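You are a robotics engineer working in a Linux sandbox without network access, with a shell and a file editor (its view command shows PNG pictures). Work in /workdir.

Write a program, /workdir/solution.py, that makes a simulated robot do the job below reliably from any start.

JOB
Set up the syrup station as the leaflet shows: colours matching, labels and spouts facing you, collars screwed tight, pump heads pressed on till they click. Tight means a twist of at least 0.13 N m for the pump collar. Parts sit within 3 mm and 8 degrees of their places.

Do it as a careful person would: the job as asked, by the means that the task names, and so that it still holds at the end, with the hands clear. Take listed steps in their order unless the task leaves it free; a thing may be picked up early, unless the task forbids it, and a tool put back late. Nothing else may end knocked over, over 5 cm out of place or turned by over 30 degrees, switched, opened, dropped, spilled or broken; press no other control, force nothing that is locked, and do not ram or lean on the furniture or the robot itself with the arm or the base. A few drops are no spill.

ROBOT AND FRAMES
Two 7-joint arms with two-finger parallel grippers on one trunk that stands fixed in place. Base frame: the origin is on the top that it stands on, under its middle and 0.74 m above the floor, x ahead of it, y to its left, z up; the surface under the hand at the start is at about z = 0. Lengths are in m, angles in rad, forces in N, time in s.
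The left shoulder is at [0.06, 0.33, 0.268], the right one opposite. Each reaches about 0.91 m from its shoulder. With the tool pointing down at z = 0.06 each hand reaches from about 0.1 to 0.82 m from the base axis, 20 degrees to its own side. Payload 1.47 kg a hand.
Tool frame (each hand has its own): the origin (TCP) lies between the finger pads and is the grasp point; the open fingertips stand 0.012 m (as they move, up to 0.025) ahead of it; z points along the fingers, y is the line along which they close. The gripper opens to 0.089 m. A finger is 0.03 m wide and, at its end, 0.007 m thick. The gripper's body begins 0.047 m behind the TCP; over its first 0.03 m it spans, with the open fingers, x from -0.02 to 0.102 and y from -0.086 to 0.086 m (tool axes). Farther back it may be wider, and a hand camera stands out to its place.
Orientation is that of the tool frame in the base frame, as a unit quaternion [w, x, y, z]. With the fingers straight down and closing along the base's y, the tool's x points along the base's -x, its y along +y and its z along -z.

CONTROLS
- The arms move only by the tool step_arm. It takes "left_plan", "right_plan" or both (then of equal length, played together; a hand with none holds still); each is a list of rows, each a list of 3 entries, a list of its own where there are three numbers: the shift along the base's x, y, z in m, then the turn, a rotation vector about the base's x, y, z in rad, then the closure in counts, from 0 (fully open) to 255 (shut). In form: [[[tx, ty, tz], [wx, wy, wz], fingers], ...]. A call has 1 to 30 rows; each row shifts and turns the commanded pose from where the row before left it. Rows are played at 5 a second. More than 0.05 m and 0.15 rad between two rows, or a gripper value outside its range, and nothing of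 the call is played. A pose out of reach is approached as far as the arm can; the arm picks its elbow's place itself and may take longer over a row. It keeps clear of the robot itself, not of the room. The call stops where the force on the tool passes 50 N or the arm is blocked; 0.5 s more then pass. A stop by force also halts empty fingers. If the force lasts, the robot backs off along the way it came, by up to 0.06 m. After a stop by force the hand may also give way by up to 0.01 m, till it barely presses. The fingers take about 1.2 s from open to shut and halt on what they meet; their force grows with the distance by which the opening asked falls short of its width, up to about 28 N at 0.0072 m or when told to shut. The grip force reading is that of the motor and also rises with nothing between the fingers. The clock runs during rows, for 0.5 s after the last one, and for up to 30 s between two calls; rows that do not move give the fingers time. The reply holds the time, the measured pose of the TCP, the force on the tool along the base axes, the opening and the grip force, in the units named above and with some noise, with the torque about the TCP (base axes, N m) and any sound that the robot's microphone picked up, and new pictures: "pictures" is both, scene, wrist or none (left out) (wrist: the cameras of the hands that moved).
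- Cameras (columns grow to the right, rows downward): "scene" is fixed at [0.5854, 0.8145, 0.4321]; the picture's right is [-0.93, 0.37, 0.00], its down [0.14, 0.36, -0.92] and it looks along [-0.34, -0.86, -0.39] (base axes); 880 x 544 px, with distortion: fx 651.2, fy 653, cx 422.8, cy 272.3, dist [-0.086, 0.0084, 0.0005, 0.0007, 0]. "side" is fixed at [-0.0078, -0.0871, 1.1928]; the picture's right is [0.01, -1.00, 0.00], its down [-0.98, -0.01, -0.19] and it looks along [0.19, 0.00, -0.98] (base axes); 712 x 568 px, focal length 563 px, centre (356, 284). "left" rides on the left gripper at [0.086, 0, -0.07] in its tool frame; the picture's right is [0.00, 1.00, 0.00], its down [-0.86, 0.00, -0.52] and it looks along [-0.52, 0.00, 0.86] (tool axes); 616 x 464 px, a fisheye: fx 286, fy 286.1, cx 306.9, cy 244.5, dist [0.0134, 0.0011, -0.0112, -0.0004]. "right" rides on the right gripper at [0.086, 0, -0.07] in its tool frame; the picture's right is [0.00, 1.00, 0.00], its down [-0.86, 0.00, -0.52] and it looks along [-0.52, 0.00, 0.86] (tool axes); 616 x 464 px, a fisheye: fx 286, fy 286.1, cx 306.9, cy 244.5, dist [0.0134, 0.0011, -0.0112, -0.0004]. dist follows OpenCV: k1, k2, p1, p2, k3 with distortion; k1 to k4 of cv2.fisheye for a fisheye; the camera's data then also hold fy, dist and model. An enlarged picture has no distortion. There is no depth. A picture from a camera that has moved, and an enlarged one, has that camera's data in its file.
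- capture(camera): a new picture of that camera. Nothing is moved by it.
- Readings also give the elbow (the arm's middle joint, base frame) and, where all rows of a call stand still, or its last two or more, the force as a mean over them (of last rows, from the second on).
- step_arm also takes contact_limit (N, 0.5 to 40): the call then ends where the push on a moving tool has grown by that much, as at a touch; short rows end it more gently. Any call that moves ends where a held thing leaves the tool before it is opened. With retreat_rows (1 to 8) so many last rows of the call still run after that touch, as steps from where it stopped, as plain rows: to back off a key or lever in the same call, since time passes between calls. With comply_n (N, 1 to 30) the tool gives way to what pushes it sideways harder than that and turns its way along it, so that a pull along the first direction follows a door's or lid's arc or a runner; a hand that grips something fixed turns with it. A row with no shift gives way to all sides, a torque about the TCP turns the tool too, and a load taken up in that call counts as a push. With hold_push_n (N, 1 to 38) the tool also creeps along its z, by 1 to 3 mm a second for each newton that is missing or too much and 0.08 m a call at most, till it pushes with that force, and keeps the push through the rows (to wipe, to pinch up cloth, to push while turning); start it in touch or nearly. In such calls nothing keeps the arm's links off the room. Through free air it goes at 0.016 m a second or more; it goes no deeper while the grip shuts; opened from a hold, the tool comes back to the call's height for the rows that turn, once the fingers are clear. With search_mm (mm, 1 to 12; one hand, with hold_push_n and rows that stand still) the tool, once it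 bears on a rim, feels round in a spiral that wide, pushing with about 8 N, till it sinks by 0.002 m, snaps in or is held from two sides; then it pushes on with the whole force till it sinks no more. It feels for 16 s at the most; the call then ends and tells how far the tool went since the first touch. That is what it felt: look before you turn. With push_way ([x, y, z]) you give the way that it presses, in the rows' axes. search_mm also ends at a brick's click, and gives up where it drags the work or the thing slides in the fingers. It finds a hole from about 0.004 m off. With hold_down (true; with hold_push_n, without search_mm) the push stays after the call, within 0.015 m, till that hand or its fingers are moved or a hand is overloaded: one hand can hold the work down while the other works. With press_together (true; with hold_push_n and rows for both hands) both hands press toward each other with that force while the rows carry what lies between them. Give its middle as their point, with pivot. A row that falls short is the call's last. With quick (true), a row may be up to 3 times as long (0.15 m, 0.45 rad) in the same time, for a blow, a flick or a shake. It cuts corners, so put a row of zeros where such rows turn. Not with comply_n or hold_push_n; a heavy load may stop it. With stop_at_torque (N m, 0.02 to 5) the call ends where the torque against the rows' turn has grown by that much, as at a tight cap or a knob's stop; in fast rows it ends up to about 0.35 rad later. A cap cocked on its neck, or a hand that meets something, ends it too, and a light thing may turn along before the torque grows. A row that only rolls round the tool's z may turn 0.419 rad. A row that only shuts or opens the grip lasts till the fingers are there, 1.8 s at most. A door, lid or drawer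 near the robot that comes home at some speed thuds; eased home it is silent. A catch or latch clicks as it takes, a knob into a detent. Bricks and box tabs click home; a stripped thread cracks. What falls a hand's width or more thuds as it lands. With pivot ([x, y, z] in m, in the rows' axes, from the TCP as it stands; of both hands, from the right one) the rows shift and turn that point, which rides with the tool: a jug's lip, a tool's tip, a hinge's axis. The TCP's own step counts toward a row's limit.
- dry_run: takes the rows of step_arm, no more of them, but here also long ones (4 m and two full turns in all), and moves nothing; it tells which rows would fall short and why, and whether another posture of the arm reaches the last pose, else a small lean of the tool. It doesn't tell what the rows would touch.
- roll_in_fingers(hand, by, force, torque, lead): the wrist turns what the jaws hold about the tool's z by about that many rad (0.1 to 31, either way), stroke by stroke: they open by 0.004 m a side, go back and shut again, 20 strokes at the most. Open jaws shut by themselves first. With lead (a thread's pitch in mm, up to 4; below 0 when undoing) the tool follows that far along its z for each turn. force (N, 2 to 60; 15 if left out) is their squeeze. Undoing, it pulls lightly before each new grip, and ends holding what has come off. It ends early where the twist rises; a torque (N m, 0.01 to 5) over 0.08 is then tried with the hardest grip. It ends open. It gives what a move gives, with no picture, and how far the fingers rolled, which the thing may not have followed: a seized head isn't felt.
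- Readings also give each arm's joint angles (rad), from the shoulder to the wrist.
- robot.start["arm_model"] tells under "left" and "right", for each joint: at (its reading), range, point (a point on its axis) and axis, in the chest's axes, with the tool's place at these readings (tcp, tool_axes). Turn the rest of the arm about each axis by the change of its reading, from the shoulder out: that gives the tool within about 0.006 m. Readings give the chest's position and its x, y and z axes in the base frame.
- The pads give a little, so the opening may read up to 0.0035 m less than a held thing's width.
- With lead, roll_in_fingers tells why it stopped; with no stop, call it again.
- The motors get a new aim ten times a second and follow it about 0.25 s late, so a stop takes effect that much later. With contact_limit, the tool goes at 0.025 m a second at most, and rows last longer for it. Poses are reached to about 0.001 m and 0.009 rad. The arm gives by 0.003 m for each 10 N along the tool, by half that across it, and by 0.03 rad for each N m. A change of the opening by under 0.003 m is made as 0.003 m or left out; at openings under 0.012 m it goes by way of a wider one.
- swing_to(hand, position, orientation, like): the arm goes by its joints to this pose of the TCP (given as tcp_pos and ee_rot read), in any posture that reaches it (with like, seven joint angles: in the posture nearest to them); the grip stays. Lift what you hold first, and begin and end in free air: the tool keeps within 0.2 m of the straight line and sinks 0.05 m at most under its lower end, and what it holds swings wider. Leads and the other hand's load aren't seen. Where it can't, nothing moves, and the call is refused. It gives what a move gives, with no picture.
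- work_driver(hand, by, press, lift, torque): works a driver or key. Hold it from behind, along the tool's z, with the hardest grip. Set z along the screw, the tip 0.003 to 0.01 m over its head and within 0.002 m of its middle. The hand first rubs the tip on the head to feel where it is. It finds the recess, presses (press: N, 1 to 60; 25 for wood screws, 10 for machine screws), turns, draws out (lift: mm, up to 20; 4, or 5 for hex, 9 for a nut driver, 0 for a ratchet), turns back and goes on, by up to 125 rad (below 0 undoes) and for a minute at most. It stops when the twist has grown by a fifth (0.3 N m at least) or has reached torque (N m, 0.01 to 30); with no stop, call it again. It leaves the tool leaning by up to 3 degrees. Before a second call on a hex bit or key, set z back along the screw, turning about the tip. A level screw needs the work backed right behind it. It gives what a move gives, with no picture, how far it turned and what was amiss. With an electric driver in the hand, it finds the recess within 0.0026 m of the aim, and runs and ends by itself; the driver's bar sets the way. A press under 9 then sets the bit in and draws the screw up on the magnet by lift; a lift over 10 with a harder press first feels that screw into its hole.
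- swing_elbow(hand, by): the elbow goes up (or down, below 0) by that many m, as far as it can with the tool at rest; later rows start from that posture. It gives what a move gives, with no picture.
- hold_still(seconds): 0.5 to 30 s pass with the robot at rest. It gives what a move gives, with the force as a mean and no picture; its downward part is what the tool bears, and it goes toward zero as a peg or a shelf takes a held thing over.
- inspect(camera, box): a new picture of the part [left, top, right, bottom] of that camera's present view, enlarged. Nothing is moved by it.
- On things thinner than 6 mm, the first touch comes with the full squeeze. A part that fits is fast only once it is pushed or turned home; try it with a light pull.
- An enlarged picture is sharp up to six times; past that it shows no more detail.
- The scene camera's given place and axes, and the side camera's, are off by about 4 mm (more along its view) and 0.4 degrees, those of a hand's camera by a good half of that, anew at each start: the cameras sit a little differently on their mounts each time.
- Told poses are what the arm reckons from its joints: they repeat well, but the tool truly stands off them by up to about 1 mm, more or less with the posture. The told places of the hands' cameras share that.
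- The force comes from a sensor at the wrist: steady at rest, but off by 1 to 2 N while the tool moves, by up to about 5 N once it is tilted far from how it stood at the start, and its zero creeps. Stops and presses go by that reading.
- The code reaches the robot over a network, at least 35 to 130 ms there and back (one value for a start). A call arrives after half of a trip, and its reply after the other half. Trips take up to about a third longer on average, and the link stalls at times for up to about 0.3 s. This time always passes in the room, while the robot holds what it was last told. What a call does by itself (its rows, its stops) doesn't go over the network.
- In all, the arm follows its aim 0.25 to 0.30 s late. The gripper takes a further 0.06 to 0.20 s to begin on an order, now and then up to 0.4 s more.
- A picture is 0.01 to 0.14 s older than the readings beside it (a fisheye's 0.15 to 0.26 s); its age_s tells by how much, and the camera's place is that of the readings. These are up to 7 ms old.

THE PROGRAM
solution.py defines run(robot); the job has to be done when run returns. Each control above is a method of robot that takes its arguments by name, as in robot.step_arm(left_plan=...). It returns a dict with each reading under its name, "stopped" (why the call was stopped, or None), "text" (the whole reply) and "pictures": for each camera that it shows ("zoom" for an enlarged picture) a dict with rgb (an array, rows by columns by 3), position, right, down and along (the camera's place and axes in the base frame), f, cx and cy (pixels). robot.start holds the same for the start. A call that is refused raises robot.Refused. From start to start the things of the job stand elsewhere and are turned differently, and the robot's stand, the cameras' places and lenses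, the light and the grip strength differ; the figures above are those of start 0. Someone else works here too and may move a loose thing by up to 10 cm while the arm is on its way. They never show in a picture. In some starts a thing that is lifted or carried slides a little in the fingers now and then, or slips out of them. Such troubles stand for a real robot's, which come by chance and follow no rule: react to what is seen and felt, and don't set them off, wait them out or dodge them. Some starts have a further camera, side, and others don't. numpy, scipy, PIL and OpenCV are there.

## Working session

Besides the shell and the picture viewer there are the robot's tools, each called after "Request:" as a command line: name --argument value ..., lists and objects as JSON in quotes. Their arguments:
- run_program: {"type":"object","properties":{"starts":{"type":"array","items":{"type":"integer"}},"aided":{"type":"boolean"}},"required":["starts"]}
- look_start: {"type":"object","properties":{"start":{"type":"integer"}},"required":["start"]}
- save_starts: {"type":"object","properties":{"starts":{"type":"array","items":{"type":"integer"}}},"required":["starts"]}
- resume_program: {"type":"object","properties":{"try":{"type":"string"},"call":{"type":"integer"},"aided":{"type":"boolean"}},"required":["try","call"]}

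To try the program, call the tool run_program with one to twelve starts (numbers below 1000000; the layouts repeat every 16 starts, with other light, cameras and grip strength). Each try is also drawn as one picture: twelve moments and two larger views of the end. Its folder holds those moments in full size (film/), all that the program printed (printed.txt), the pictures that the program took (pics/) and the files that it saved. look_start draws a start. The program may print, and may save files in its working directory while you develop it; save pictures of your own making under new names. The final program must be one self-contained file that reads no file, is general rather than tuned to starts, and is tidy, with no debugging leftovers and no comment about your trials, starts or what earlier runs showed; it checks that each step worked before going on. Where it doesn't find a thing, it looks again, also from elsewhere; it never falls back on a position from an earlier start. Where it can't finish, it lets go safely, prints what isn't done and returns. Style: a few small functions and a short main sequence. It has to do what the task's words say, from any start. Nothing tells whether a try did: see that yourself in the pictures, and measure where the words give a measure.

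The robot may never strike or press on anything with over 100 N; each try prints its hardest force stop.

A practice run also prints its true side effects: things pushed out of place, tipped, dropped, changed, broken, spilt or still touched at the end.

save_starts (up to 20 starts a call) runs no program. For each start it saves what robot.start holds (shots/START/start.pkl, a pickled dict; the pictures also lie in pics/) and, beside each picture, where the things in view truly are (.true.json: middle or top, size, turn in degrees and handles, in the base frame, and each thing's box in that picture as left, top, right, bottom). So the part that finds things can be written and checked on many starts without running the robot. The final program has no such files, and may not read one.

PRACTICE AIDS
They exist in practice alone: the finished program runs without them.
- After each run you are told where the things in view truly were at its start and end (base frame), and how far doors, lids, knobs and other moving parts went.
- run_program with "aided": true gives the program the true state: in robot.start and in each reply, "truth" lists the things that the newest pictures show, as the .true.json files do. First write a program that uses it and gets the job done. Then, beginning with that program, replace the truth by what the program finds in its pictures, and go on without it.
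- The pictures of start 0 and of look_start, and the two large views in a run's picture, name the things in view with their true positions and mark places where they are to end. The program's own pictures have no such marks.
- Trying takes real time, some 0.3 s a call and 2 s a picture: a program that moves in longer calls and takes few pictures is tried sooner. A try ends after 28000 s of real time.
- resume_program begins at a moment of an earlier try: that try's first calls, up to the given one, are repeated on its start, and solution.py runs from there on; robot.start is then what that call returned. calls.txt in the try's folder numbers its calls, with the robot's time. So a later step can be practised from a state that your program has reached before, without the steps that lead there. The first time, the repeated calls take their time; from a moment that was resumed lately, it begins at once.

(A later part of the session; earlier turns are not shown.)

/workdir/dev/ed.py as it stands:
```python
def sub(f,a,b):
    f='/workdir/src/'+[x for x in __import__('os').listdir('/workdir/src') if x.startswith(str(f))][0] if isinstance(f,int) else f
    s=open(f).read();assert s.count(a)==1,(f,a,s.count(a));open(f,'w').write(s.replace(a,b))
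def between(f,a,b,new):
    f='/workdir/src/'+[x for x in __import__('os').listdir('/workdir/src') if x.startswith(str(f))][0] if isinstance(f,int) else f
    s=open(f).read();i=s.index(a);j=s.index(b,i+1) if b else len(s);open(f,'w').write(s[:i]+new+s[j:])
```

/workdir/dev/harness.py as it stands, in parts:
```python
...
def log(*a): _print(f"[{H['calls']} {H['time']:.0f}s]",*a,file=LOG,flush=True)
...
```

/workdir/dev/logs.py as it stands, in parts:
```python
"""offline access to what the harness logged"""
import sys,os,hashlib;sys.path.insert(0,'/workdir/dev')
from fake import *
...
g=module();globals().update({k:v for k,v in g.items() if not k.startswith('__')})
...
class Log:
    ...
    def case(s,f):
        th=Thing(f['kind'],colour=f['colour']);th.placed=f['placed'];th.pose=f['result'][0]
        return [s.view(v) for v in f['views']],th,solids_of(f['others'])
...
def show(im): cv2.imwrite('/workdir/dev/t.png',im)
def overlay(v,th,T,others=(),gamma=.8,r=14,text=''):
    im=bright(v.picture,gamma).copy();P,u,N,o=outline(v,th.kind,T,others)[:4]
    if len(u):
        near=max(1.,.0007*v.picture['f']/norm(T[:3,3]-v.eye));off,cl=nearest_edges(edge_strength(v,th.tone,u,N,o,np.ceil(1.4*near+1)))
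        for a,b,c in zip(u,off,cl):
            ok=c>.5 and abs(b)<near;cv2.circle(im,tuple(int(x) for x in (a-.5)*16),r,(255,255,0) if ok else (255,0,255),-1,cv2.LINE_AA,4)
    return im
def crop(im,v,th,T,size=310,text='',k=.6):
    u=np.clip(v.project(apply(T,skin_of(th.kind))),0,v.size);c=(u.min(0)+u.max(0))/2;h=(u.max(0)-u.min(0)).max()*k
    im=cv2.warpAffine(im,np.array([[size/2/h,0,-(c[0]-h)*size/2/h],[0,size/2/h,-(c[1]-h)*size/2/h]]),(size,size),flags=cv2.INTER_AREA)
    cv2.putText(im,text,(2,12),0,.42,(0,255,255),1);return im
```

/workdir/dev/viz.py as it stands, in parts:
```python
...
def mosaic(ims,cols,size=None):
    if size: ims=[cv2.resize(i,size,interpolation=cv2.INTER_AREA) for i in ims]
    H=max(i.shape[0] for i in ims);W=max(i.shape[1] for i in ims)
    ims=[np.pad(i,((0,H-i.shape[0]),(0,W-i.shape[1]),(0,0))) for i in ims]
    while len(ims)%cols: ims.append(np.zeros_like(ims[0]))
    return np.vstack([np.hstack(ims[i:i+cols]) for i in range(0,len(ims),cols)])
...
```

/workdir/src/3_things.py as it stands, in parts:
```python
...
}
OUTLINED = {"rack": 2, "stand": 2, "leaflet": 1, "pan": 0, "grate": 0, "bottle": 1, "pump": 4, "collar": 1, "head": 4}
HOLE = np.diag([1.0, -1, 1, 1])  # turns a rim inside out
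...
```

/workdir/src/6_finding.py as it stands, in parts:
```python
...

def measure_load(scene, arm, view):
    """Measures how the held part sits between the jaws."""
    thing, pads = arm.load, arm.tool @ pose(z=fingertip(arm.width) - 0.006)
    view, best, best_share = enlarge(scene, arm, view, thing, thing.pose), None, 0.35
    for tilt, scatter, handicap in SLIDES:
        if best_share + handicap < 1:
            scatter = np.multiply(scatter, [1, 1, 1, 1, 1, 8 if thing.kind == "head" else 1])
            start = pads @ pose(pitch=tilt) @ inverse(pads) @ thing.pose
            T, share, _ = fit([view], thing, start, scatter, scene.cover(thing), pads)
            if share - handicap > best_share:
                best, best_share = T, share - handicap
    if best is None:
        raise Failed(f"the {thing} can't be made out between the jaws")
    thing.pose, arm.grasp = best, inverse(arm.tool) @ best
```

Request:
run_program --starts '[0,3,4,14]' --aided true

```text
start 0: the program ran to its end; ended at 424 s after 307 calls; force stops 0; side effects: syrup pump0 is still touched; picture: runs/019_start0/film.png
truly, at the start (base frame, m): drip pan middle [0.102, 0.213, 0.008], turned -178.0 degrees; drip grate middle [0.319, 0.293, 0.01], turned -101.0 degrees; small grenadine bottle middle [0.553, 0.224, 0.061], turned 163.0 degrees; syrup pump middle [0.323, -0.265, 0.076], turned -90.0 degrees; small mint bottle middle [0.423, 0.206, 0.061], turned 90.0 degrees; syrup pump middle [0.323, -0.34, 0.076], turned -90.0 degrees; small lemon bottle middle [0.456, 0.392, 0.061], turned -92.0 degrees; syrup pump middle [0.323, -0.415, 0.076], turned -90.0 degrees; pump collar middle [0.18, -0.16, 0.009], turned -141.0 degrees; pump head middle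 [0.205, -0.531, 0.014], turned -93.0 degrees; pump collar middle [0.126, 0.101, 0.009], turned 134.0 degrees; pump head middle [0.092, -0.161, 0.014], turned 129.0 degrees; pump collar middle [0.083, -0.065, 0.009], turned -30.0 degrees; pump head middle [0.406, -0.298, 0.014], turned -115.0 degrees; syrup rack middle [0.312, -0.05, 0.021], turned -90.0 degrees; leaflet middle [0.586, -0.1, 0.133], turned -91.0 degrees
truly, at the end (base frame, m): drip pan middle [0.271, -0.051, 0.021], turned -90.0 degrees; drip grate middle [0.27, -0.051, 0.027], turned -90.0 degrees; small grenadine bottle middle [0.346, 0.038, 0.071], turned -90.0 degrees; syrup pump middle [0.345, 0.038, 0.228], turned -89.0 degrees; small mint bottle middle [0.347, -0.051, 0.071], turned -90.0 degrees; syrup pump middle [0.323, -0.34, 0.076], turned -90.0 degrees; small lemon bottle middle [0.346, -0.138, 0.071], turned -90.0 degrees; syrup pump middle [0.323, -0.415, 0.076], turned -90.0 degrees; pump collar middle [0.18, -0.16, 0.009], turned -141.0 degrees; pump head middle [0.205, -0.531, 0.014], turned -93.0 degrees; pump collar middle [0.126, 0.101, 0.009], turned 134.0 degrees; pump head middle [0.092, -0.161, 0.014], turned 129.0 degrees; pump collar middle [0.083, -0.065, 0.009], turned -30.0 degrees; pump head middle [0.406, -0.298, 0.014], turned -115.0 degrees; syrup rack middle [0.312, -0.05, 0.021], turned -90.0 degrees; leaflet middle [0.586, -0.1, 0.133], turned -91.0 degrees
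[307] the pump has slid between the jaws | [307] there is no room to handle the pump | [307] there is no room to handle the pump | [307] there is no room to handle the pump | [307] there is no room to handle the pump | [307] there is no room to handle the pump

start 3: the program ran to its end; ended at 410 s after 243 calls; force stops 0; side effects: none; picture: runs/019_start3/film.png
truly, at the start (base frame, m): drip pan middle [0.193, 0.282, 0.008], turned -91.0 degrees; drip grate middle [0.3, 0.341, 0.01], turned -100.0 degrees; small grenadine bottle middle [0.416, 0.273, 0.061], turned 19.0 degrees; syrup pump middle [0.356, -0.214, 0.076], turned -92.0 degrees; small mint bottle middle [0.039, 0.106, 0.061], turned -15.0 degrees; syrup pump middle [0.353, -0.289, 0.076], turned -92.0 degrees; small lemon bottle middle [0.548, 0.407, 0.061], turned 117.0 degrees; syrup pump middle [0.35, -0.364, 0.076], turned -92.0 degrees; pump collar middle [0.138, 0.016, 0.009], turned 52.0 degrees; pump head middle [0.362, -0.461, 0.014], turned -58.0 degrees; pump collar middle [0.432, -0.187, 0.009], turned 36.0 degrees; pump head middle [0.244, -0.262, 0.024], turned -78.0 degrees; pump collar middle [0.172, 0.095, 0.009], turned 30.0 degrees; pump head middle [0.464, 0.078, 0.014], turned 148.0 degrees; pump stand middle [0.288, -0.286, 0.05], turned -92.0 degrees; syrup rack middle [0.312, 0.0, 0.021], turned -90.0 degrees
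truly, at the end (base frame, m): drip pan middle [0.271, 0.009, 0.018], turned -92.0 degrees; drip grate middle [0.18, 0.013, 0.021], turned -84.0 degrees; small grenadine bottle middle [0.416, 0.273, 0.061], turned 19.0 degrees; syrup pump middle [0.356, -0.214, 0.076], turned -92.0 degrees; small mint bottle middle [0.039, 0.106, 0.061], turned -15.0 degrees; syrup pump middle [0.353, -0.289, 0.076], turned -92.0 degrees; small lemon bottle middle [0.548, 0.407, 0.061], turned 117.0 degrees; syrup pump middle [0.35, -0.364, 0.076], turned -92.0 degrees; pump collar middle [0.138, 0.016, 0.009], turned 52.0 degrees; pump head middle [0.362, -0.461, 0.014], turned -58.0 degrees; pump collar middle [0.432, -0.187, 0.009], turned 36.0 degrees; pump head middle [0.244, -0.262, 0.024], turned -78.0 degrees; pump collar middle [0.171, 0.097, 0.009], turned 29.0 degrees; pump head middle [0.464, 0.078, 0.014], turned 148.0 degrees; syrup rack middle [0.313, 0.007, 0.021], turned -92.0 degrees; pump stand middle [0.288, -0.286, 0.05], turned -92.0 degrees
[121] the right hand was stopped on its way down | [123] The pan has slipped out of the jaws. | [141] The pan has slipped out of the jaws. | [239] the right arm was stopped on its way: stopped (right hand): the held thing left the tool; the commanded pose is now the measured one | [239] The grate has slipped out of the jaws. | [243] the right arm was stopped on its way: stopped (right hand): the held thing left the tool; the commanded pose is now the measured one

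start 4: the program ran to its end; ended at 944 s after 598 calls; force stops 0; side effects: none; picture: runs/019_start4/film.png
truly, at the start (base frame, m): drip pan middle [0.164, 0.232, 0.008], turned 94.0 degrees; drip grate middle [0.352, 0.275, 0.01], turned 57.0 degrees; small grenadine bottle middle [0.226, 0.442, 0.061], turned -153.0 degrees; syrup pump middle [0.327, -0.322, 0.076], turned -95.0 degrees; small mint bottle middle [0.442, 0.1, 0.061], turned -4.0 degrees; syrup pump middle [0.32, -0.397, 0.076], turned -95.0 degrees; small lemon bottle middle [0.043, 0.178, 0.061], turned -106.0 degrees; syrup pump middle [0.313, -0.471, 0.076], turned -95.0 degrees; pump collar middle [0.432, -0.054, 0.009], turned -127.0 degrees; pump head middle [0.489, -0.179, 0.014], turned 169.0 degrees; pump collar middle [0.192, -0.179, 0.009], turned 16.0 degrees; pump head middle [0.44, -0.355, 0.014], turned 2.0 degrees; pump collar middle [0.11, -0.113, 0.009], turned 132.0 degrees; pump head middle [0.22, -0.236, 0.014], turned -109.0 degrees; pump stand middle [0.255, -0.391, 0.05], turned -95.0 degrees; syrup rack middle [0.312, -0.05, 0.021], turned -90.0 degrees
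truly, at the end (base frame, m): drip pan middle [0.268, -0.052, 0.018], turned -90.0 degrees; drip grate middle [0.267, -0.057, 0.03], turned 90.0 degrees; small grenadine bottle middle [0.347, 0.035, 0.071], turned -89.0 degrees; syrup pump middle [0.327, -0.322, 0.076], turned -95.0 degrees; small mint bottle middle [0.347, -0.054, 0.071], turned -90.0 degrees; syrup pump middle [0.32, -0.397, 0.076], turned -95.0 degrees; small lemon bottle middle [0.043, 0.179, 0.061], turned -106.0 degrees; syrup pump middle [0.313, -0.471, 0.076], turned -95.0 degrees; pump collar middle [0.432, -0.054, 0.009], turned -127.0 degrees; pump head middle [0.489, -0.179, 0.014], turned 169.0 degrees; pump collar middle [0.192, -0.179, 0.009], turned 16.0 degrees; pump head middle [0.44, -0.355, 0.014], turned 2.0 degrees; pump collar middle [0.11, -0.113, 0.009], turned 132.0 degrees; pump head middle [0.22, -0.236, 0.014], turned -109.0 degrees; syrup rack middle [0.312, -0.053, 0.021], turned -90.0 degrees
[109] the pan has slid between the jaws | [168] the grate does not sit right | [220] the red bottle is not where it was | [465] not found: green bottle | [535] the jaws missed the yellow bottle | [596] the jaws missed the yellow bottle

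start 14: the program ran to its end; ended at 494 s after 351 calls; force stops 0; side effects: syrup small mint is still touched; picture: runs/019_start14/film.png
truly, at the start (base frame, m): drip pan middle [0.068, 0.554, 0.008], turned -113.0 degrees; drip grate middle [0.26, 0.564, 0.01], turned -88.0 degrees; small grenadine bottle middle [0.393, 0.516, 0.061], turned 130.0 degrees; syrup pump middle [0.323, 0.035, 0.076], turned -90.0 degrees; small mint bottle middle [0.455, 0.407, 0.061], turned 165.0 degrees; syrup pump middle [0.323, -0.04, 0.076], turned -90.0 degrees; small lemon bottle middle [0.527, 0.63, 0.061], turned 99.0 degrees; syrup pump middle [0.323, -0.115, 0.076], turned -90.0 degrees; pump collar middle [0.463, 0.233, 0.009], turned 97.0 degrees; pump head middle [0.198, -0.041, 0.024], turned 142.0 degrees; pump collar middle [0.108, 0.216, 0.009], turned 105.0 degrees; pump head middle [0.082, -0.072, 0.014], turned 36.0 degrees; pump collar middle [0.114, 0.108, 0.009], turned -128.0 degrees; pump head middle [0.442, 0.108, 0.014], turned 27.0 degrees; leaflet middle [0.611, 0.146, 0.133], turned -90.0 degrees; pump stand middle [0.258, -0.04, 0.05], turned -90.0 degrees
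truly, at the end (base frame, m): drip pan middle [0.27, 0.251, 0.018], turned 90.0 degrees; drip grate middle [0.27, 0.251, 0.024], turned 90.0 degrees; small grenadine bottle middle [0.348, 0.339, 0.071], turned -90.0 degrees; syrup pump middle [0.323, 0.035, 0.076], turned -90.0 degrees; small mint bottle middle [0.345, 0.251, 0.225], turned -90.0 degrees; syrup pump middle [0.323, -0.04, 0.076], turned -90.0 degrees; small lemon bottle middle [0.347, 0.163, 0.071], turned -90.0 degrees; syrup pump middle [0.323, -0.115, 0.076], turned -90.0 degrees; pump collar middle [0.463, 0.233, 0.009], turned 97.0 degrees; pump head middle [0.198, -0.041, 0.024], turned 142.0 degrees; pump collar middle [0.108, 0.216, 0.009], turned 105.0 degrees; pump head middle [0.082, -0.072, 0.014], turned 36.0 degrees; pump collar middle [0.114, 0.108, 0.009], turned -128.0 degrees; pump head middle [0.442, 0.108, 0.014], turned 27.0 degrees; syrup rack middle [0.312, 0.25, 0.021], turned -90.0 degrees; leaflet middle [0.611, 0.146, 0.133], turned -90.0 degrees
[126] no longer in its place: red bottle | [225] the jaws missed the green bottle | [284] the jaws missed the green bottle | [300] the jaws missed the green bottle | [317] the jaws missed the green bottle | [349] the green bottle did not go into its place
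```

```bash
cd /workdir && cut -c1-500 /tmp/s1; cat > dev/lg <<'E'
#!/bin/sh
# usage: lg RUN FROM TO [width]
grep -v read_label /workdir/runs/$1/log.txt | awk -F'[[ ]' -v a=$2 -v b=$3 '$2>=a && $2<=b' | sed -e 's/ cpu [0-9.]*$//' -e 's/heard: None//' -e 's/array//g' -e 's/step_arm stopped: stopped//' -e 's/  */ /g' | cut -c1-${4:-170}
E
chmod +x dev/lg; grep -h SEARCH runs/019_*/log.txt | cut -c1-420
```

```text
1 cpu 30 calls 995 sim 1030 | The syrup station is set up.
5 cpu 38 calls 971 sim 1002 | The syrup station is set up.
6 cpu 43 calls 1021 sim 1128 | The syrup station is set up.
7 cpu 35 calls 1128 sim 1310 | !: the rack can't be made out under the yellow bottle | !: the rack can't be made out under the yellow bottle | !: the rack can't be made out under the yellow bottle | The syrup station is set up.
8 cpu 40 calls 1009 sim 1110 | The syrup station is set up.
9 cpu 37 calls 1060 sim 1193 | The syrup station is set up.
10 cpu 32 calls 1014 sim 1143 | The syrup station is set up.
11 cpu 50 calls 1053 sim 1222 | green head: r c5.0 p29 sw0.0 sh0 [ 0.09 -0.45] | The syrup station is set up.
12 cpu 41 calls 1004 sim 1076 | The syrup station is set up.
13 cpu 39 calls 1068 sim 1196 | The syrup station is set up.
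15 cpu 36 calls 1081 sim 1240 | The syrup station is set up.
[154 217s] SEARCH ["right joints allow a turn about the tool's z of: [3.665, -2.269]", 'the right tool went since the first touch: [-0.0032, -0.0005, -0.0118]', 'stopped in row 1 (right hand): it sank and bears again, or is held from two sides; the commanded pose is now the measured one'] [array([-0.2, -0.1,  0.7])]
[234 332s] SEARCH ["left joints allow a turn about the tool's z of: [3.142, -3.84]", 'the left tool went since the first touch: [-0.0018, 0.0015, -0.0317]', 'stopped in row 1 (left hand): it sank and bears again, or is held from two sides; the commanded pose is now the measured one'] [array([ 0.1, -0.1, -1.8])]
[113 153s] SEARCH ["left joints allow a turn about the tool's z of: [2.618, -3.491]", 'the left tool went since the first touch: [0.0025, 0.0017, -0.0061]', 'stopped in row 1 (left hand): it sank and bears again, or is held from two sides; the commanded pose is now the measured one'] [array([ 0.6, -1. ,  0.2])]
[162 221s] SEARCH ["left joints allow a turn about the tool's z of: [2.967, -4.363]", 'the left tool went since the first touch: [-0.0029, 0.0012, -0.01]', 'stopped in row 1 (left hand): it sank and bears again, or is held from two sides; the commanded pose is now the measured one'] [array([-1. ,  0.7,  1.7])]
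[199 270s] SEARCH ["left joints allow a turn about the tool's z of: [5.411, -2.269]", 'the left tool went since the first touch: [-0.0011, -0.0003, -0.0289]', 'stopped in row 1 (left hand): it sank and bears again, or is held from two sides; the commanded pose is now the measured one'] [array([-0.6,  0.4, -1.5])]
[257 346s] SEARCH ["left joints allow a turn about the tool's z of: [2.094, -4.887]", 'the left tool went since the first touch: [-0.0009, -0.0013, -0.0274]', 'stopped in row 1 (left hand): it sank and bears again, or is held from two sides; the commanded pose is now the measured one'] [array([ 0.2,  0.2, -2. ])]
[349 491s] SEARCH ["left joints allow a turn about the tool's z of: [1.047, -6.283]", 'the left tool went since the first touch: [0.0015, 0.0014, -0.0012]'] [array([-1.8, -0.7,  3. ])]
[211 355s] SEARCH ["left joints allow a turn about the tool's z of: [1.92, -4.014]", 'the left tool went since the first touch: [-0.0001, 0.0071, -0.0053]'] [array([0.4, 1.1, 6.9])]
[126 194s] SEARCH ["right joints allow a turn about the tool's z of: [3.491, -3.316]", 'the right tool went since the first touch: [-0.0037, 0.0017, -0.0064]'] [array([3. , 2.1, 4.4])]
[259 391s] SEARCH ["left joints allow a turn about the tool's z of: [3.142, -3.665]", 'the left tool went since the first touch: [-0.0015, 0.005, -0.0315]', 'stopped in row 1 (left hand): it sank and bears again, or is held from two sides; the commanded pose is now the measured one'] [array([-0.7, -0.4, -3.3])]
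```

```bash
cd /workdir && echo S0; dev/lg 019_start0 100 125; dev/lg 019_start0 296 307 220 | head -12; echo S3; dev/lg 019_start3 95 243 | grep -v -e choose_view -e ====
```

```text
S0
[101 144s] ==== advance pan 7
[101 144s] go_over pan r c0.0 pitch14 sw0.0 sh0 at [242.8 29.5 45.9]
[106 148s] load pan 0.80 0.77 0.81 0.80 0.41 0.15 0.49 shift [ 0.9 0.1 -0.1] turn [0. 0.1 0.1] width 2.7 err [ 1. -1.1 0.8] 0.0deg tilt 1
[111 157s] load pan 0.93 0.92 shift [ 0.5 -0. 0. ] turn [0. 0.1 0.1] width 3.3 err [ 0.3 -0.3 0.9] -0.1deg tilt 1
[112 157s] line_up locate r rack ok 0.83 at [313.3 -51.7 0. ] moved [ 1.9 -2.2 0. ] err [ 1.3 -1.7 0. ] -0.1deg 
[116 160s] load pan 0.88 0.88 0.98 shift [ 0.3 -0.1 0.2] turn [0. 0.1 0. ] width 3.3 err [ 0.6 -0.5 0.4] -0.1deg tilt 1
[117 160s] line_up locate r rack ok 0.84 at [313. -51.6 0. ] moved [-0.3 0.1 0. ] err [ 1. -1.6 0. ] 0.1deg 
[121 165s] in row 7 (right hand): touch [([-0.2, -0.2, 1.3])] 
[121 165s] seat -> tool-target [-0.1 1.5 0.3] force [-0.2 -0.2 1.3]
[296 408s] reach locate l pump ok 0.90 at [ 323.9 -263.7 100. ] moved [3.5 0.5 0. ] err [0.9 1.3 0. ] 
[300 417s] grip -> width 18.0
[302 420s] ==== advance pump 8
[302 420s] go_over pump l c0.0 pitch0 sw0.0 sh0 at [344.9 39.2 162.7]
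[307 424s] load pump 0.57 0.57 0.49 0.45 0.57 0.47 0.73 shift [-9.3 -0.5 -1.9] turn [ -0. -37.1 -0. ] width 18.0 err [-4.2 9.5 3.1] !!
[307 424s] *** Trying again: the pump has slid between the jaws
[307 424s] ==== advance pump 8
[307 424s] go_over pump NONE
[307 424s] *** Trying again: there is no room to handle the pump
[307 424s] ==== advance pump 8
[307 424s] go_over pump NONE
[307 424s] *** Trying again: there is no room to handle the pump
S3
[99 139s] go_over pan r c1.7 pitch14 sw-0.5 sh5 at [217.3 259.8 35.9]
[109 160s] reach locate r pan ok 0.94 at [191.5 282.7 0. ] moved [-1.6 0.3 0. ] err [-1.5 0.7 0. ] 0.5deg 
[113 165s] grip -> width 2.9
[115 169s] go_over pan r c1.0 pitch14 sw0.0 sh0 at [ 484.5 -402.2 35.9]
[120 176s] load pan 0.81 0.81 0.79 0.80 0.82 0.81 0.39 shift [-0.9 0.3 -0.4] turn [-0. -0. 0.] width 2.9 err [-0.2 2.1 2. ] -0.1deg tilt 1
[121 180s] in row 18 (right hand): the held thing left the tool heard: thud [([-0.4, 0.1, -0.1])] 
[121 180s] *** Trying again: the right hand was stopped on its way down
[123 183s] *** The pan has slipped out of the jaws.
[126 184s] scan locate r pan ok 0.94 at [ 459.7 -377.3 0. ] moved [-0.6 -2.2 0. ] err [-0.3 1.7 0. ] 0.2deg 
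[126 184s] go_over pan r c1.7 pitch14 sw0.0 sh0 at [ 484.2 -355. 35.9]
[135 202s] reach locate r pan ok 0.86 at [ 460.7 -378.9 0. ] moved [ 0.9 -1.7 0. ] err [0.7 0.1 0. ] 0.0deg 
[139 207s] grip -> width 2.9
[141 210s] in row 7 (right hand): the held thing left the tool heard: thud [([-0.4, 0.2, -0.6])] 
[141 210s] *** The pan has slipped out of the jaws.
[144 211s] scan locate r pan ok 0.77 at [ 463.3 -375.3 0. ] moved [ 0.4 -0.5 0. ] err [1.3 0.7 0. ] -0.1deg 
[144 211s] go_over pan l c2.4 pitch29 sw0.0 sh5 at [ 486. -321.4 37.1]
[160 246s] reach locate l pan ok 0.85 at [ 462. -374.8 0. ] moved [-1.3 0.5 0. ] err [-0. 1.2 0. ] -0.4deg 
[164 252s] grip -> width 2.9
[166 256s] go_over pan l c3.1 pitch29 sw0.0 sh0 at [193.1 475.5 37.1]
[172 271s] load pan 0.38 0.26 0.73 0.53 0.67 0.00 0.27 shift [ 1.1 -0.1 5. ] turn [-0.1 1.7 -0.4] width 3.2 err [-1.3 -0. 3.9] -0.6deg tilt 3 !!
[179 289s] go_over pan l c2.5 pitch15 sw0.0 sh0 at [127.2 524.9 35.3]
[188 307s] reach locate l pan ok 0.93 at [144.3 498.4 0. ] moved [ 3.5 -2.1 0.7] err [ 1.3 -1.6 0. ] 0.0deg 
[192 312s] grip -> width 2.9
[194 316s] go_over pan l c0.2 pitch14 sw0.0 sh0 at [242.5 -14. 45.9]
[199 322s] load pan 0.63 0.59 0.69 0.44 0.60 0.39 0.28 shift [-0.2 -1. -0.2] turn [ 0. -0. -0.1] width 2.9 err [0.8 1.6 1.3] -0.1deg tilt 1
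[203 331s] load pan 0.86 0.82 0.92 0.66 0.74 shift [ 0.3 -0. 0.4] turn [-0. -0. 0.1] width 2.9 err [1.4 1.6 0.9] 0.0deg tilt 1
[203 331s] line_up locate l rack ok 0.82 at [314.4 0.9 0. ] moved [3.3 1.4 0. ] err [2.4 0.9 0. ] -0.2deg 
[206 333s] load pan 0.94 0.94 shift [ 0. 0.3 -0.5] turn [-0. -0. 0.2] width 2.9 err [0.9 1.2 2. ] -0.2deg tilt 1
[206 333s] line_up locate l rack ok 0.88 at [314.1 1.3 0. ] moved [-0.3 0.4 0. ] err [2.1 1.3 0. ] -0.3deg 
[210 338s] in row 6 (left hand): touch [([-0.1, -0.6, 0.1])] 
[211 355s] SEARCH ["left joints allow a turn about the tool's z of: [1.92, -4.014]", 'the left tool went since the first touch: [-0.0001, 0.0071, -0.0053]'] [([0.4, 1.1, 
[211 355s] seat -> tool-target [ 1.5 7.2 -1.9] force [0.4 1.1 6.9]
[217 362s] check locate l pan ok 0.84 at [270.5 1.6 10. ] moved [ 0.4 -0. 0. ] err [-0.5 -7.4 0. ] 0.0deg !!
[217 362s] go_over grate r c1.4 pitch14 sw0.0 sh5 at [303.5 356.4 40.8]
[232 395s] reach locate r grate ok 0.67 at [299.4 341.6 0. ] moved [-1.5 -0.7 0. ] err [-0.6 0.6 0. ] 0.4deg 
[236 400s] grip -> width 44.2
[238 404s] go_over grate r c0.1 pitch14 sw0.0 sh0 at [271. 15.9 59.3]
[239 407s] swing_to stopped: stopped (right hand): the held thing left the tool [] 
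[239 407s] *** Trying again: the right arm was stopped on its way: stopped (right hand): the held thing left the tool; the commanded pose is now the measured one
[239 407s] *** The grate has slipped out of the jaws.
[242 408s] scan locate r grate NO 0.37 at [273.1 15. 0. ] moved [ 3.6 1.1 -14. ] err [93.1 2. 0. ] -7.4deg tilt 175 !!
[243 410s] swing_to stopped: stopped (right hand): the held thing left the tool [] 
[243 410s] *** Trying again: the right arm was stopped on its way: stopped (right hand): the held thing left the tool; the commanded pose is now the measured one
[243 410s] stop asked
[243 410s] end
```

```bash
cd /workdir && echo S4; dev/lg 019_start4 100 222 | grep -v -e choose_view -e ==== ; dev/lg 019_start4 525 535; echo S14; dev/lg 019_start14 122 127;  dev/lg 019_start14 218 225; dev/lg 019_start14 325 351
```

```text
S4
[102 146s] grip -> width 2.7
[104 150s] go_over pan r c0.0 pitch14 sw0.0 sh0 at [243. -28.2 45.9]
[109 156s] load pan 0.35 0.31 0.68 0.65 0.25 0.58 0.24 shift [11.5 -0.1 5.4] turn [ 0.2 14.3 0.2] width 3.3 err [ 0.2 6. 32.1] 0.8deg tilt 15 !!
[109 156s] *** Trying again: the pan has slid between the jaws
[109 156s] go_over pan r c0.0 pitch29 sw0.0 sh0 at [242.9 -27.6 49.5]
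[113 159s] load pan 0.70 0.64 0.62 0.66 0.73 0.00 0.21 shift [-0.1 -0.2 0.4] turn [ 0. 0.1 -0. ] width 3.3 err [0.5 4.4 0.8] -0.1deg tilt 2 !!
[117 169s] load pan 0.93 0.94 shift [-3.9 -0.1 0.2] turn [0. 0.3 0.2] width 3.3 err [-0.8 0.7 2. ] -0.2deg tilt 2
[117 169s] line_up locate r rack ok 0.68 at [314.3 -51.3 0. ] moved [ 2.8 -1. 0. ] err [ 2.3 -1.3 0. ] 0.4deg 
[121 171s] load pan 0.89 0.89 0.90 shift [-0.2 -0.2 -0.4] turn [-0. 0. -0.1] width 3.3 err [-0.2 0.2 2.3] 0.3deg tilt 2
[121 171s] line_up locate r rack ok 0.67 at [314.1 -51.9 0. ] moved [-0.1 -0.5 0. ] err [ 2.1 -1.9 0. ] 0.4deg 
[125 176s] in row 6 (right hand): touch [([0.8, 0.6, 0.7])] 
[126 194s] SEARCH ["right joints allow a turn about the tool's z of: [3.491, -3.316]", 'the right tool went since the first touch: [-0.0037, 0.0017, -0.0064]'] [([3. , 2.
[126 194s] seat -> tool-target [-3.7 2.9 -1.8] force [3. 2.1 4.4]
[132 200s] check locate r pan ok 0.99 at [267.5 -53.2 10. ] moved [-2.6 -1. 0. ] err [-0.5 -1.2 0. ] -0.1deg 
[132 200s] go_over grate r c0.5 pitch0 sw0.0 sh5 at [361.1 288.8 37.8]
[142 215s] reach locate r grate ok 0.65 at [350.8 273.8 0. ] moved [-0.4 -0. 0. ] err [-1.2 -1.2 0. ] -0.1deg 
[146 221s] grip -> width 44.1
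[148 225s] go_over grate r c0.0 pitch0 sw0.0 sh0 at [267.6 -35.2 56.3]
[152 229s] load grate 0.76 0.78 0.81 0.83 0.78 0.34 0.22 shift [-0.1 -0.4 0.3] turn [0. 0. 0.] width 44.1 err [-0.8 -0.7 0.8] -0.2deg 
[155 237s] load grate 0.70 0.71 0.69 0.70 0.71 0.27 0.17 shift [-0.1 0.1 -0.1] turn [ 0. -0.1 -0.1] width 44.1 err [-0.8 -0.1 1.1] -0.1deg 
[155 237s] line_up locate r rack ok 0.80 at [312.4 -53.7 0. ] moved [-1.7 -1.8 0. ] err [ 0.4 -0.7 0. ] 0.2deg 
[158 240s] load grate 0.71 0.73 0.70 0.75 0.72 0.31 0.19 shift [ 0. -0. 0.1] turn [0. 0. 0.1] width 44.1 err [-0.5 -0.9 1. ] -0.1deg 
[158 240s] line_up locate r rack ok 0.82 at [312.2 -53.7 0. ] moved [-0.2 -0.1 0. ] err [ 0.2 -0.7 0. ] 0.2deg 
[162 246s] seat -> tool-target [-0.1 1. 1.9] force [0.4 1.8 4. ]
[168 252s] check locate r grate NO 0.41 at [265.7 -51. 14. ] moved [0.1 3.9 0. ] err [-1.3 6. 0. ] 0.1deg tilt 3 !!
[168 252s] *** Trying again: the grate does not sit right
[171 253s] scan locate r grate NO 0.46 at [266.6 -62.9 14. ] moved [ 0.1 -9.7 0. ] err [-0.4 -5.9 0. ] 0.4deg tilt 3 !!
[175 260s] scan locate r grate NO 0.46 at [271.4 -51.9 0. ] moved [ 4.8 11.7 -14. ] err [ 4.4 5.1 -14. ] -0.3deg tilt 3 !!
[184 272s] scan locate r grate NO 0.56 at [262.5 -77.6 0. ] moved [ -4.4 -6.5 -14. ] err [ -4.5 -20.6 -14. ] -0.6deg tilt 3 !!
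[189 279s] scan locate r grate NO 0.50 at [267.1 -46.1 0. ] moved [ -2.6 12.8 -14. ] err [ 0.1 10.9 -14. ] -0.1deg tilt 3 !!
[200 300s] scan locate l grate NO 0.44 at [280.6 -64. 0. ] moved [ 17.6 -12.9 -14. ] err [ 13.6 -7. -14. ] 1.3deg tilt 3 !!
[205 307s] scan locate l grate NO 0.42 at [264.3 -90.4 0. ] moved [ -4.2 -10.8 -14. ] err [ -2.7 -33.4 -14. ] -0.5deg tilt 3 !!
[209 313s] scan locate l grate ok 0.76 at [263.5 -56.4 14. ] moved [-1.7 -0.1 0. ] err [-3.5 0.6 0. ] -1.3deg tilt 3 !!
[209 313s] go_over red bottle l c1.4 pitch29 sw0.0 sh0 at [226. 461.3 91.7]
[216 322s] review locate l red bottle ok 0.79 at [225.8 441.7 0. ] moved [ 5.3 -16.5 0. ] err [-0.2 -0.3 0. ] 1.1deg 
[220 330s] reach locate l red bottle ok 0.62 at [222.9 439. 0. ] moved [-2.9 -2.7 0. ] err [-3.1 -3. 0. ] 2.1deg !!
[220 330s] *** Trying again: the red bottle is not where it was
[526 840s] review locate r yellow bottle ok 0.55 at [ 43.1 178.5 0. ] moved [ 2. -0.9 0. ] err [0.1 0.5 0. ] -30.1deg 
[530 848s] reach locate r yellow bottle ok 0.52 at [ 44.1 179.4 0. ] moved [1. 0.9 0. ] err [1.1 1.4 0. ] -30.0deg 
[535 855s] *** Trying again: the jaws missed the yellow bottle
S14
[126 166s] review locate l red bottle NO 0.29 at [398.5 516.1 0. ] moved [ 4.4 -0.3 0. ] err [5.5 0.1 0. ] 27.5deg !!
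[126 166s] *** Trying again: no longer in its place: red bottle
[126 166s] ==== advance grate 6
[220 295s] reach locate l green bottle ok 0.50 at [454. 409. 0.] moved [-2. 2.2 0. ] err [-1. 2. 0.] -23.6deg 
[225 302s] *** Trying again: the jaws missed the green bottle
[328 447s] reach locate l green bottle ok 0.47 at [459.3 405.6 0. ] moved [-2.3 -3. 1. ] err [-1.7 -1.4 0. ] -8.2deg 
[332 453s] grip -> width 60.5
[334 456s] ==== advance green bottle 4
[334 456s] go_over green bottle l c1.4 pitch0 sw-0.5 sh0 at [348.5 250.5 97.1]
[340 462s] load green bottle 0.43 0.43 0.41 0.42 0.33 0.16 0.29 shift [-0.8 -1.1 -1.1] turn [-0. 0. -0.] width 60.5 err [ 3.1 -0.2 0.5] -8.1deg !!
[344 468s] load green bottle 0.45 0.43 0.57 0.53 0.36 0.43 0.28 shift [ 0.5 -1.6 0.3] turn [ 0.8 0.5 -0.5] width 60.5 err [ 2. -2.4 0.3] -6.6deg !!
[344 468s] line_up locate l rack ok 0.82 at [312.6 249.8 0. ] moved [-0.6 -0.9 0. ] err [ 0.6 -0.2 0. ] -0.2deg 
[348 474s] in row 6 (left hand): touch [([-0.2, -0.3, -2.4])] 
[349 491s] SEARCH ["left joints allow a turn about the tool's z of: [1.047, -6.283]", 'the left tool went since the first touch: [0.0015, 0.0014, -0.0012]'] [([-1.8, -0.7
[349 491s] *** Trying again: the green bottle did not go into its place
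[351 494s] ==== advance green bottle 4
[351 494s] stop asked
[351 494s] end
```

```bash
cd /workdir && export OMP_NUM_THREADS=1
cat > /tmp/a.py <<'E'
import sys;sys.path.insert(0,'/workdir/dev')
from logs import *
ims=[]
g['OUTLINED']['pump']=6
for run in ('019_start0','018_start3','018_start14'):
    L=Log(run);seen=set()
    for f in L.fits:
        if f['kind']=='pump' and 'measure_load' in f['who'][:3] and f['call'] not in seen and not (seen and f['call']-max(seen)<8):
            seen.add(f['call']);vs,th,oth=L.case(f);T=th.pose;a=crop(overlay(vs[0],th,T,oth,r=12),vs[0],th,T,700,f"",.53)[:,240:460];cv2.putText(a,f"{f['call']} {f['result'][1]:.2f}",(2,14),0,.5,(0,255,255),1);ims.append(a)
show(mosaic(ims[:7],7))
E
python /tmp/a.py
```

```text
(no output)
```

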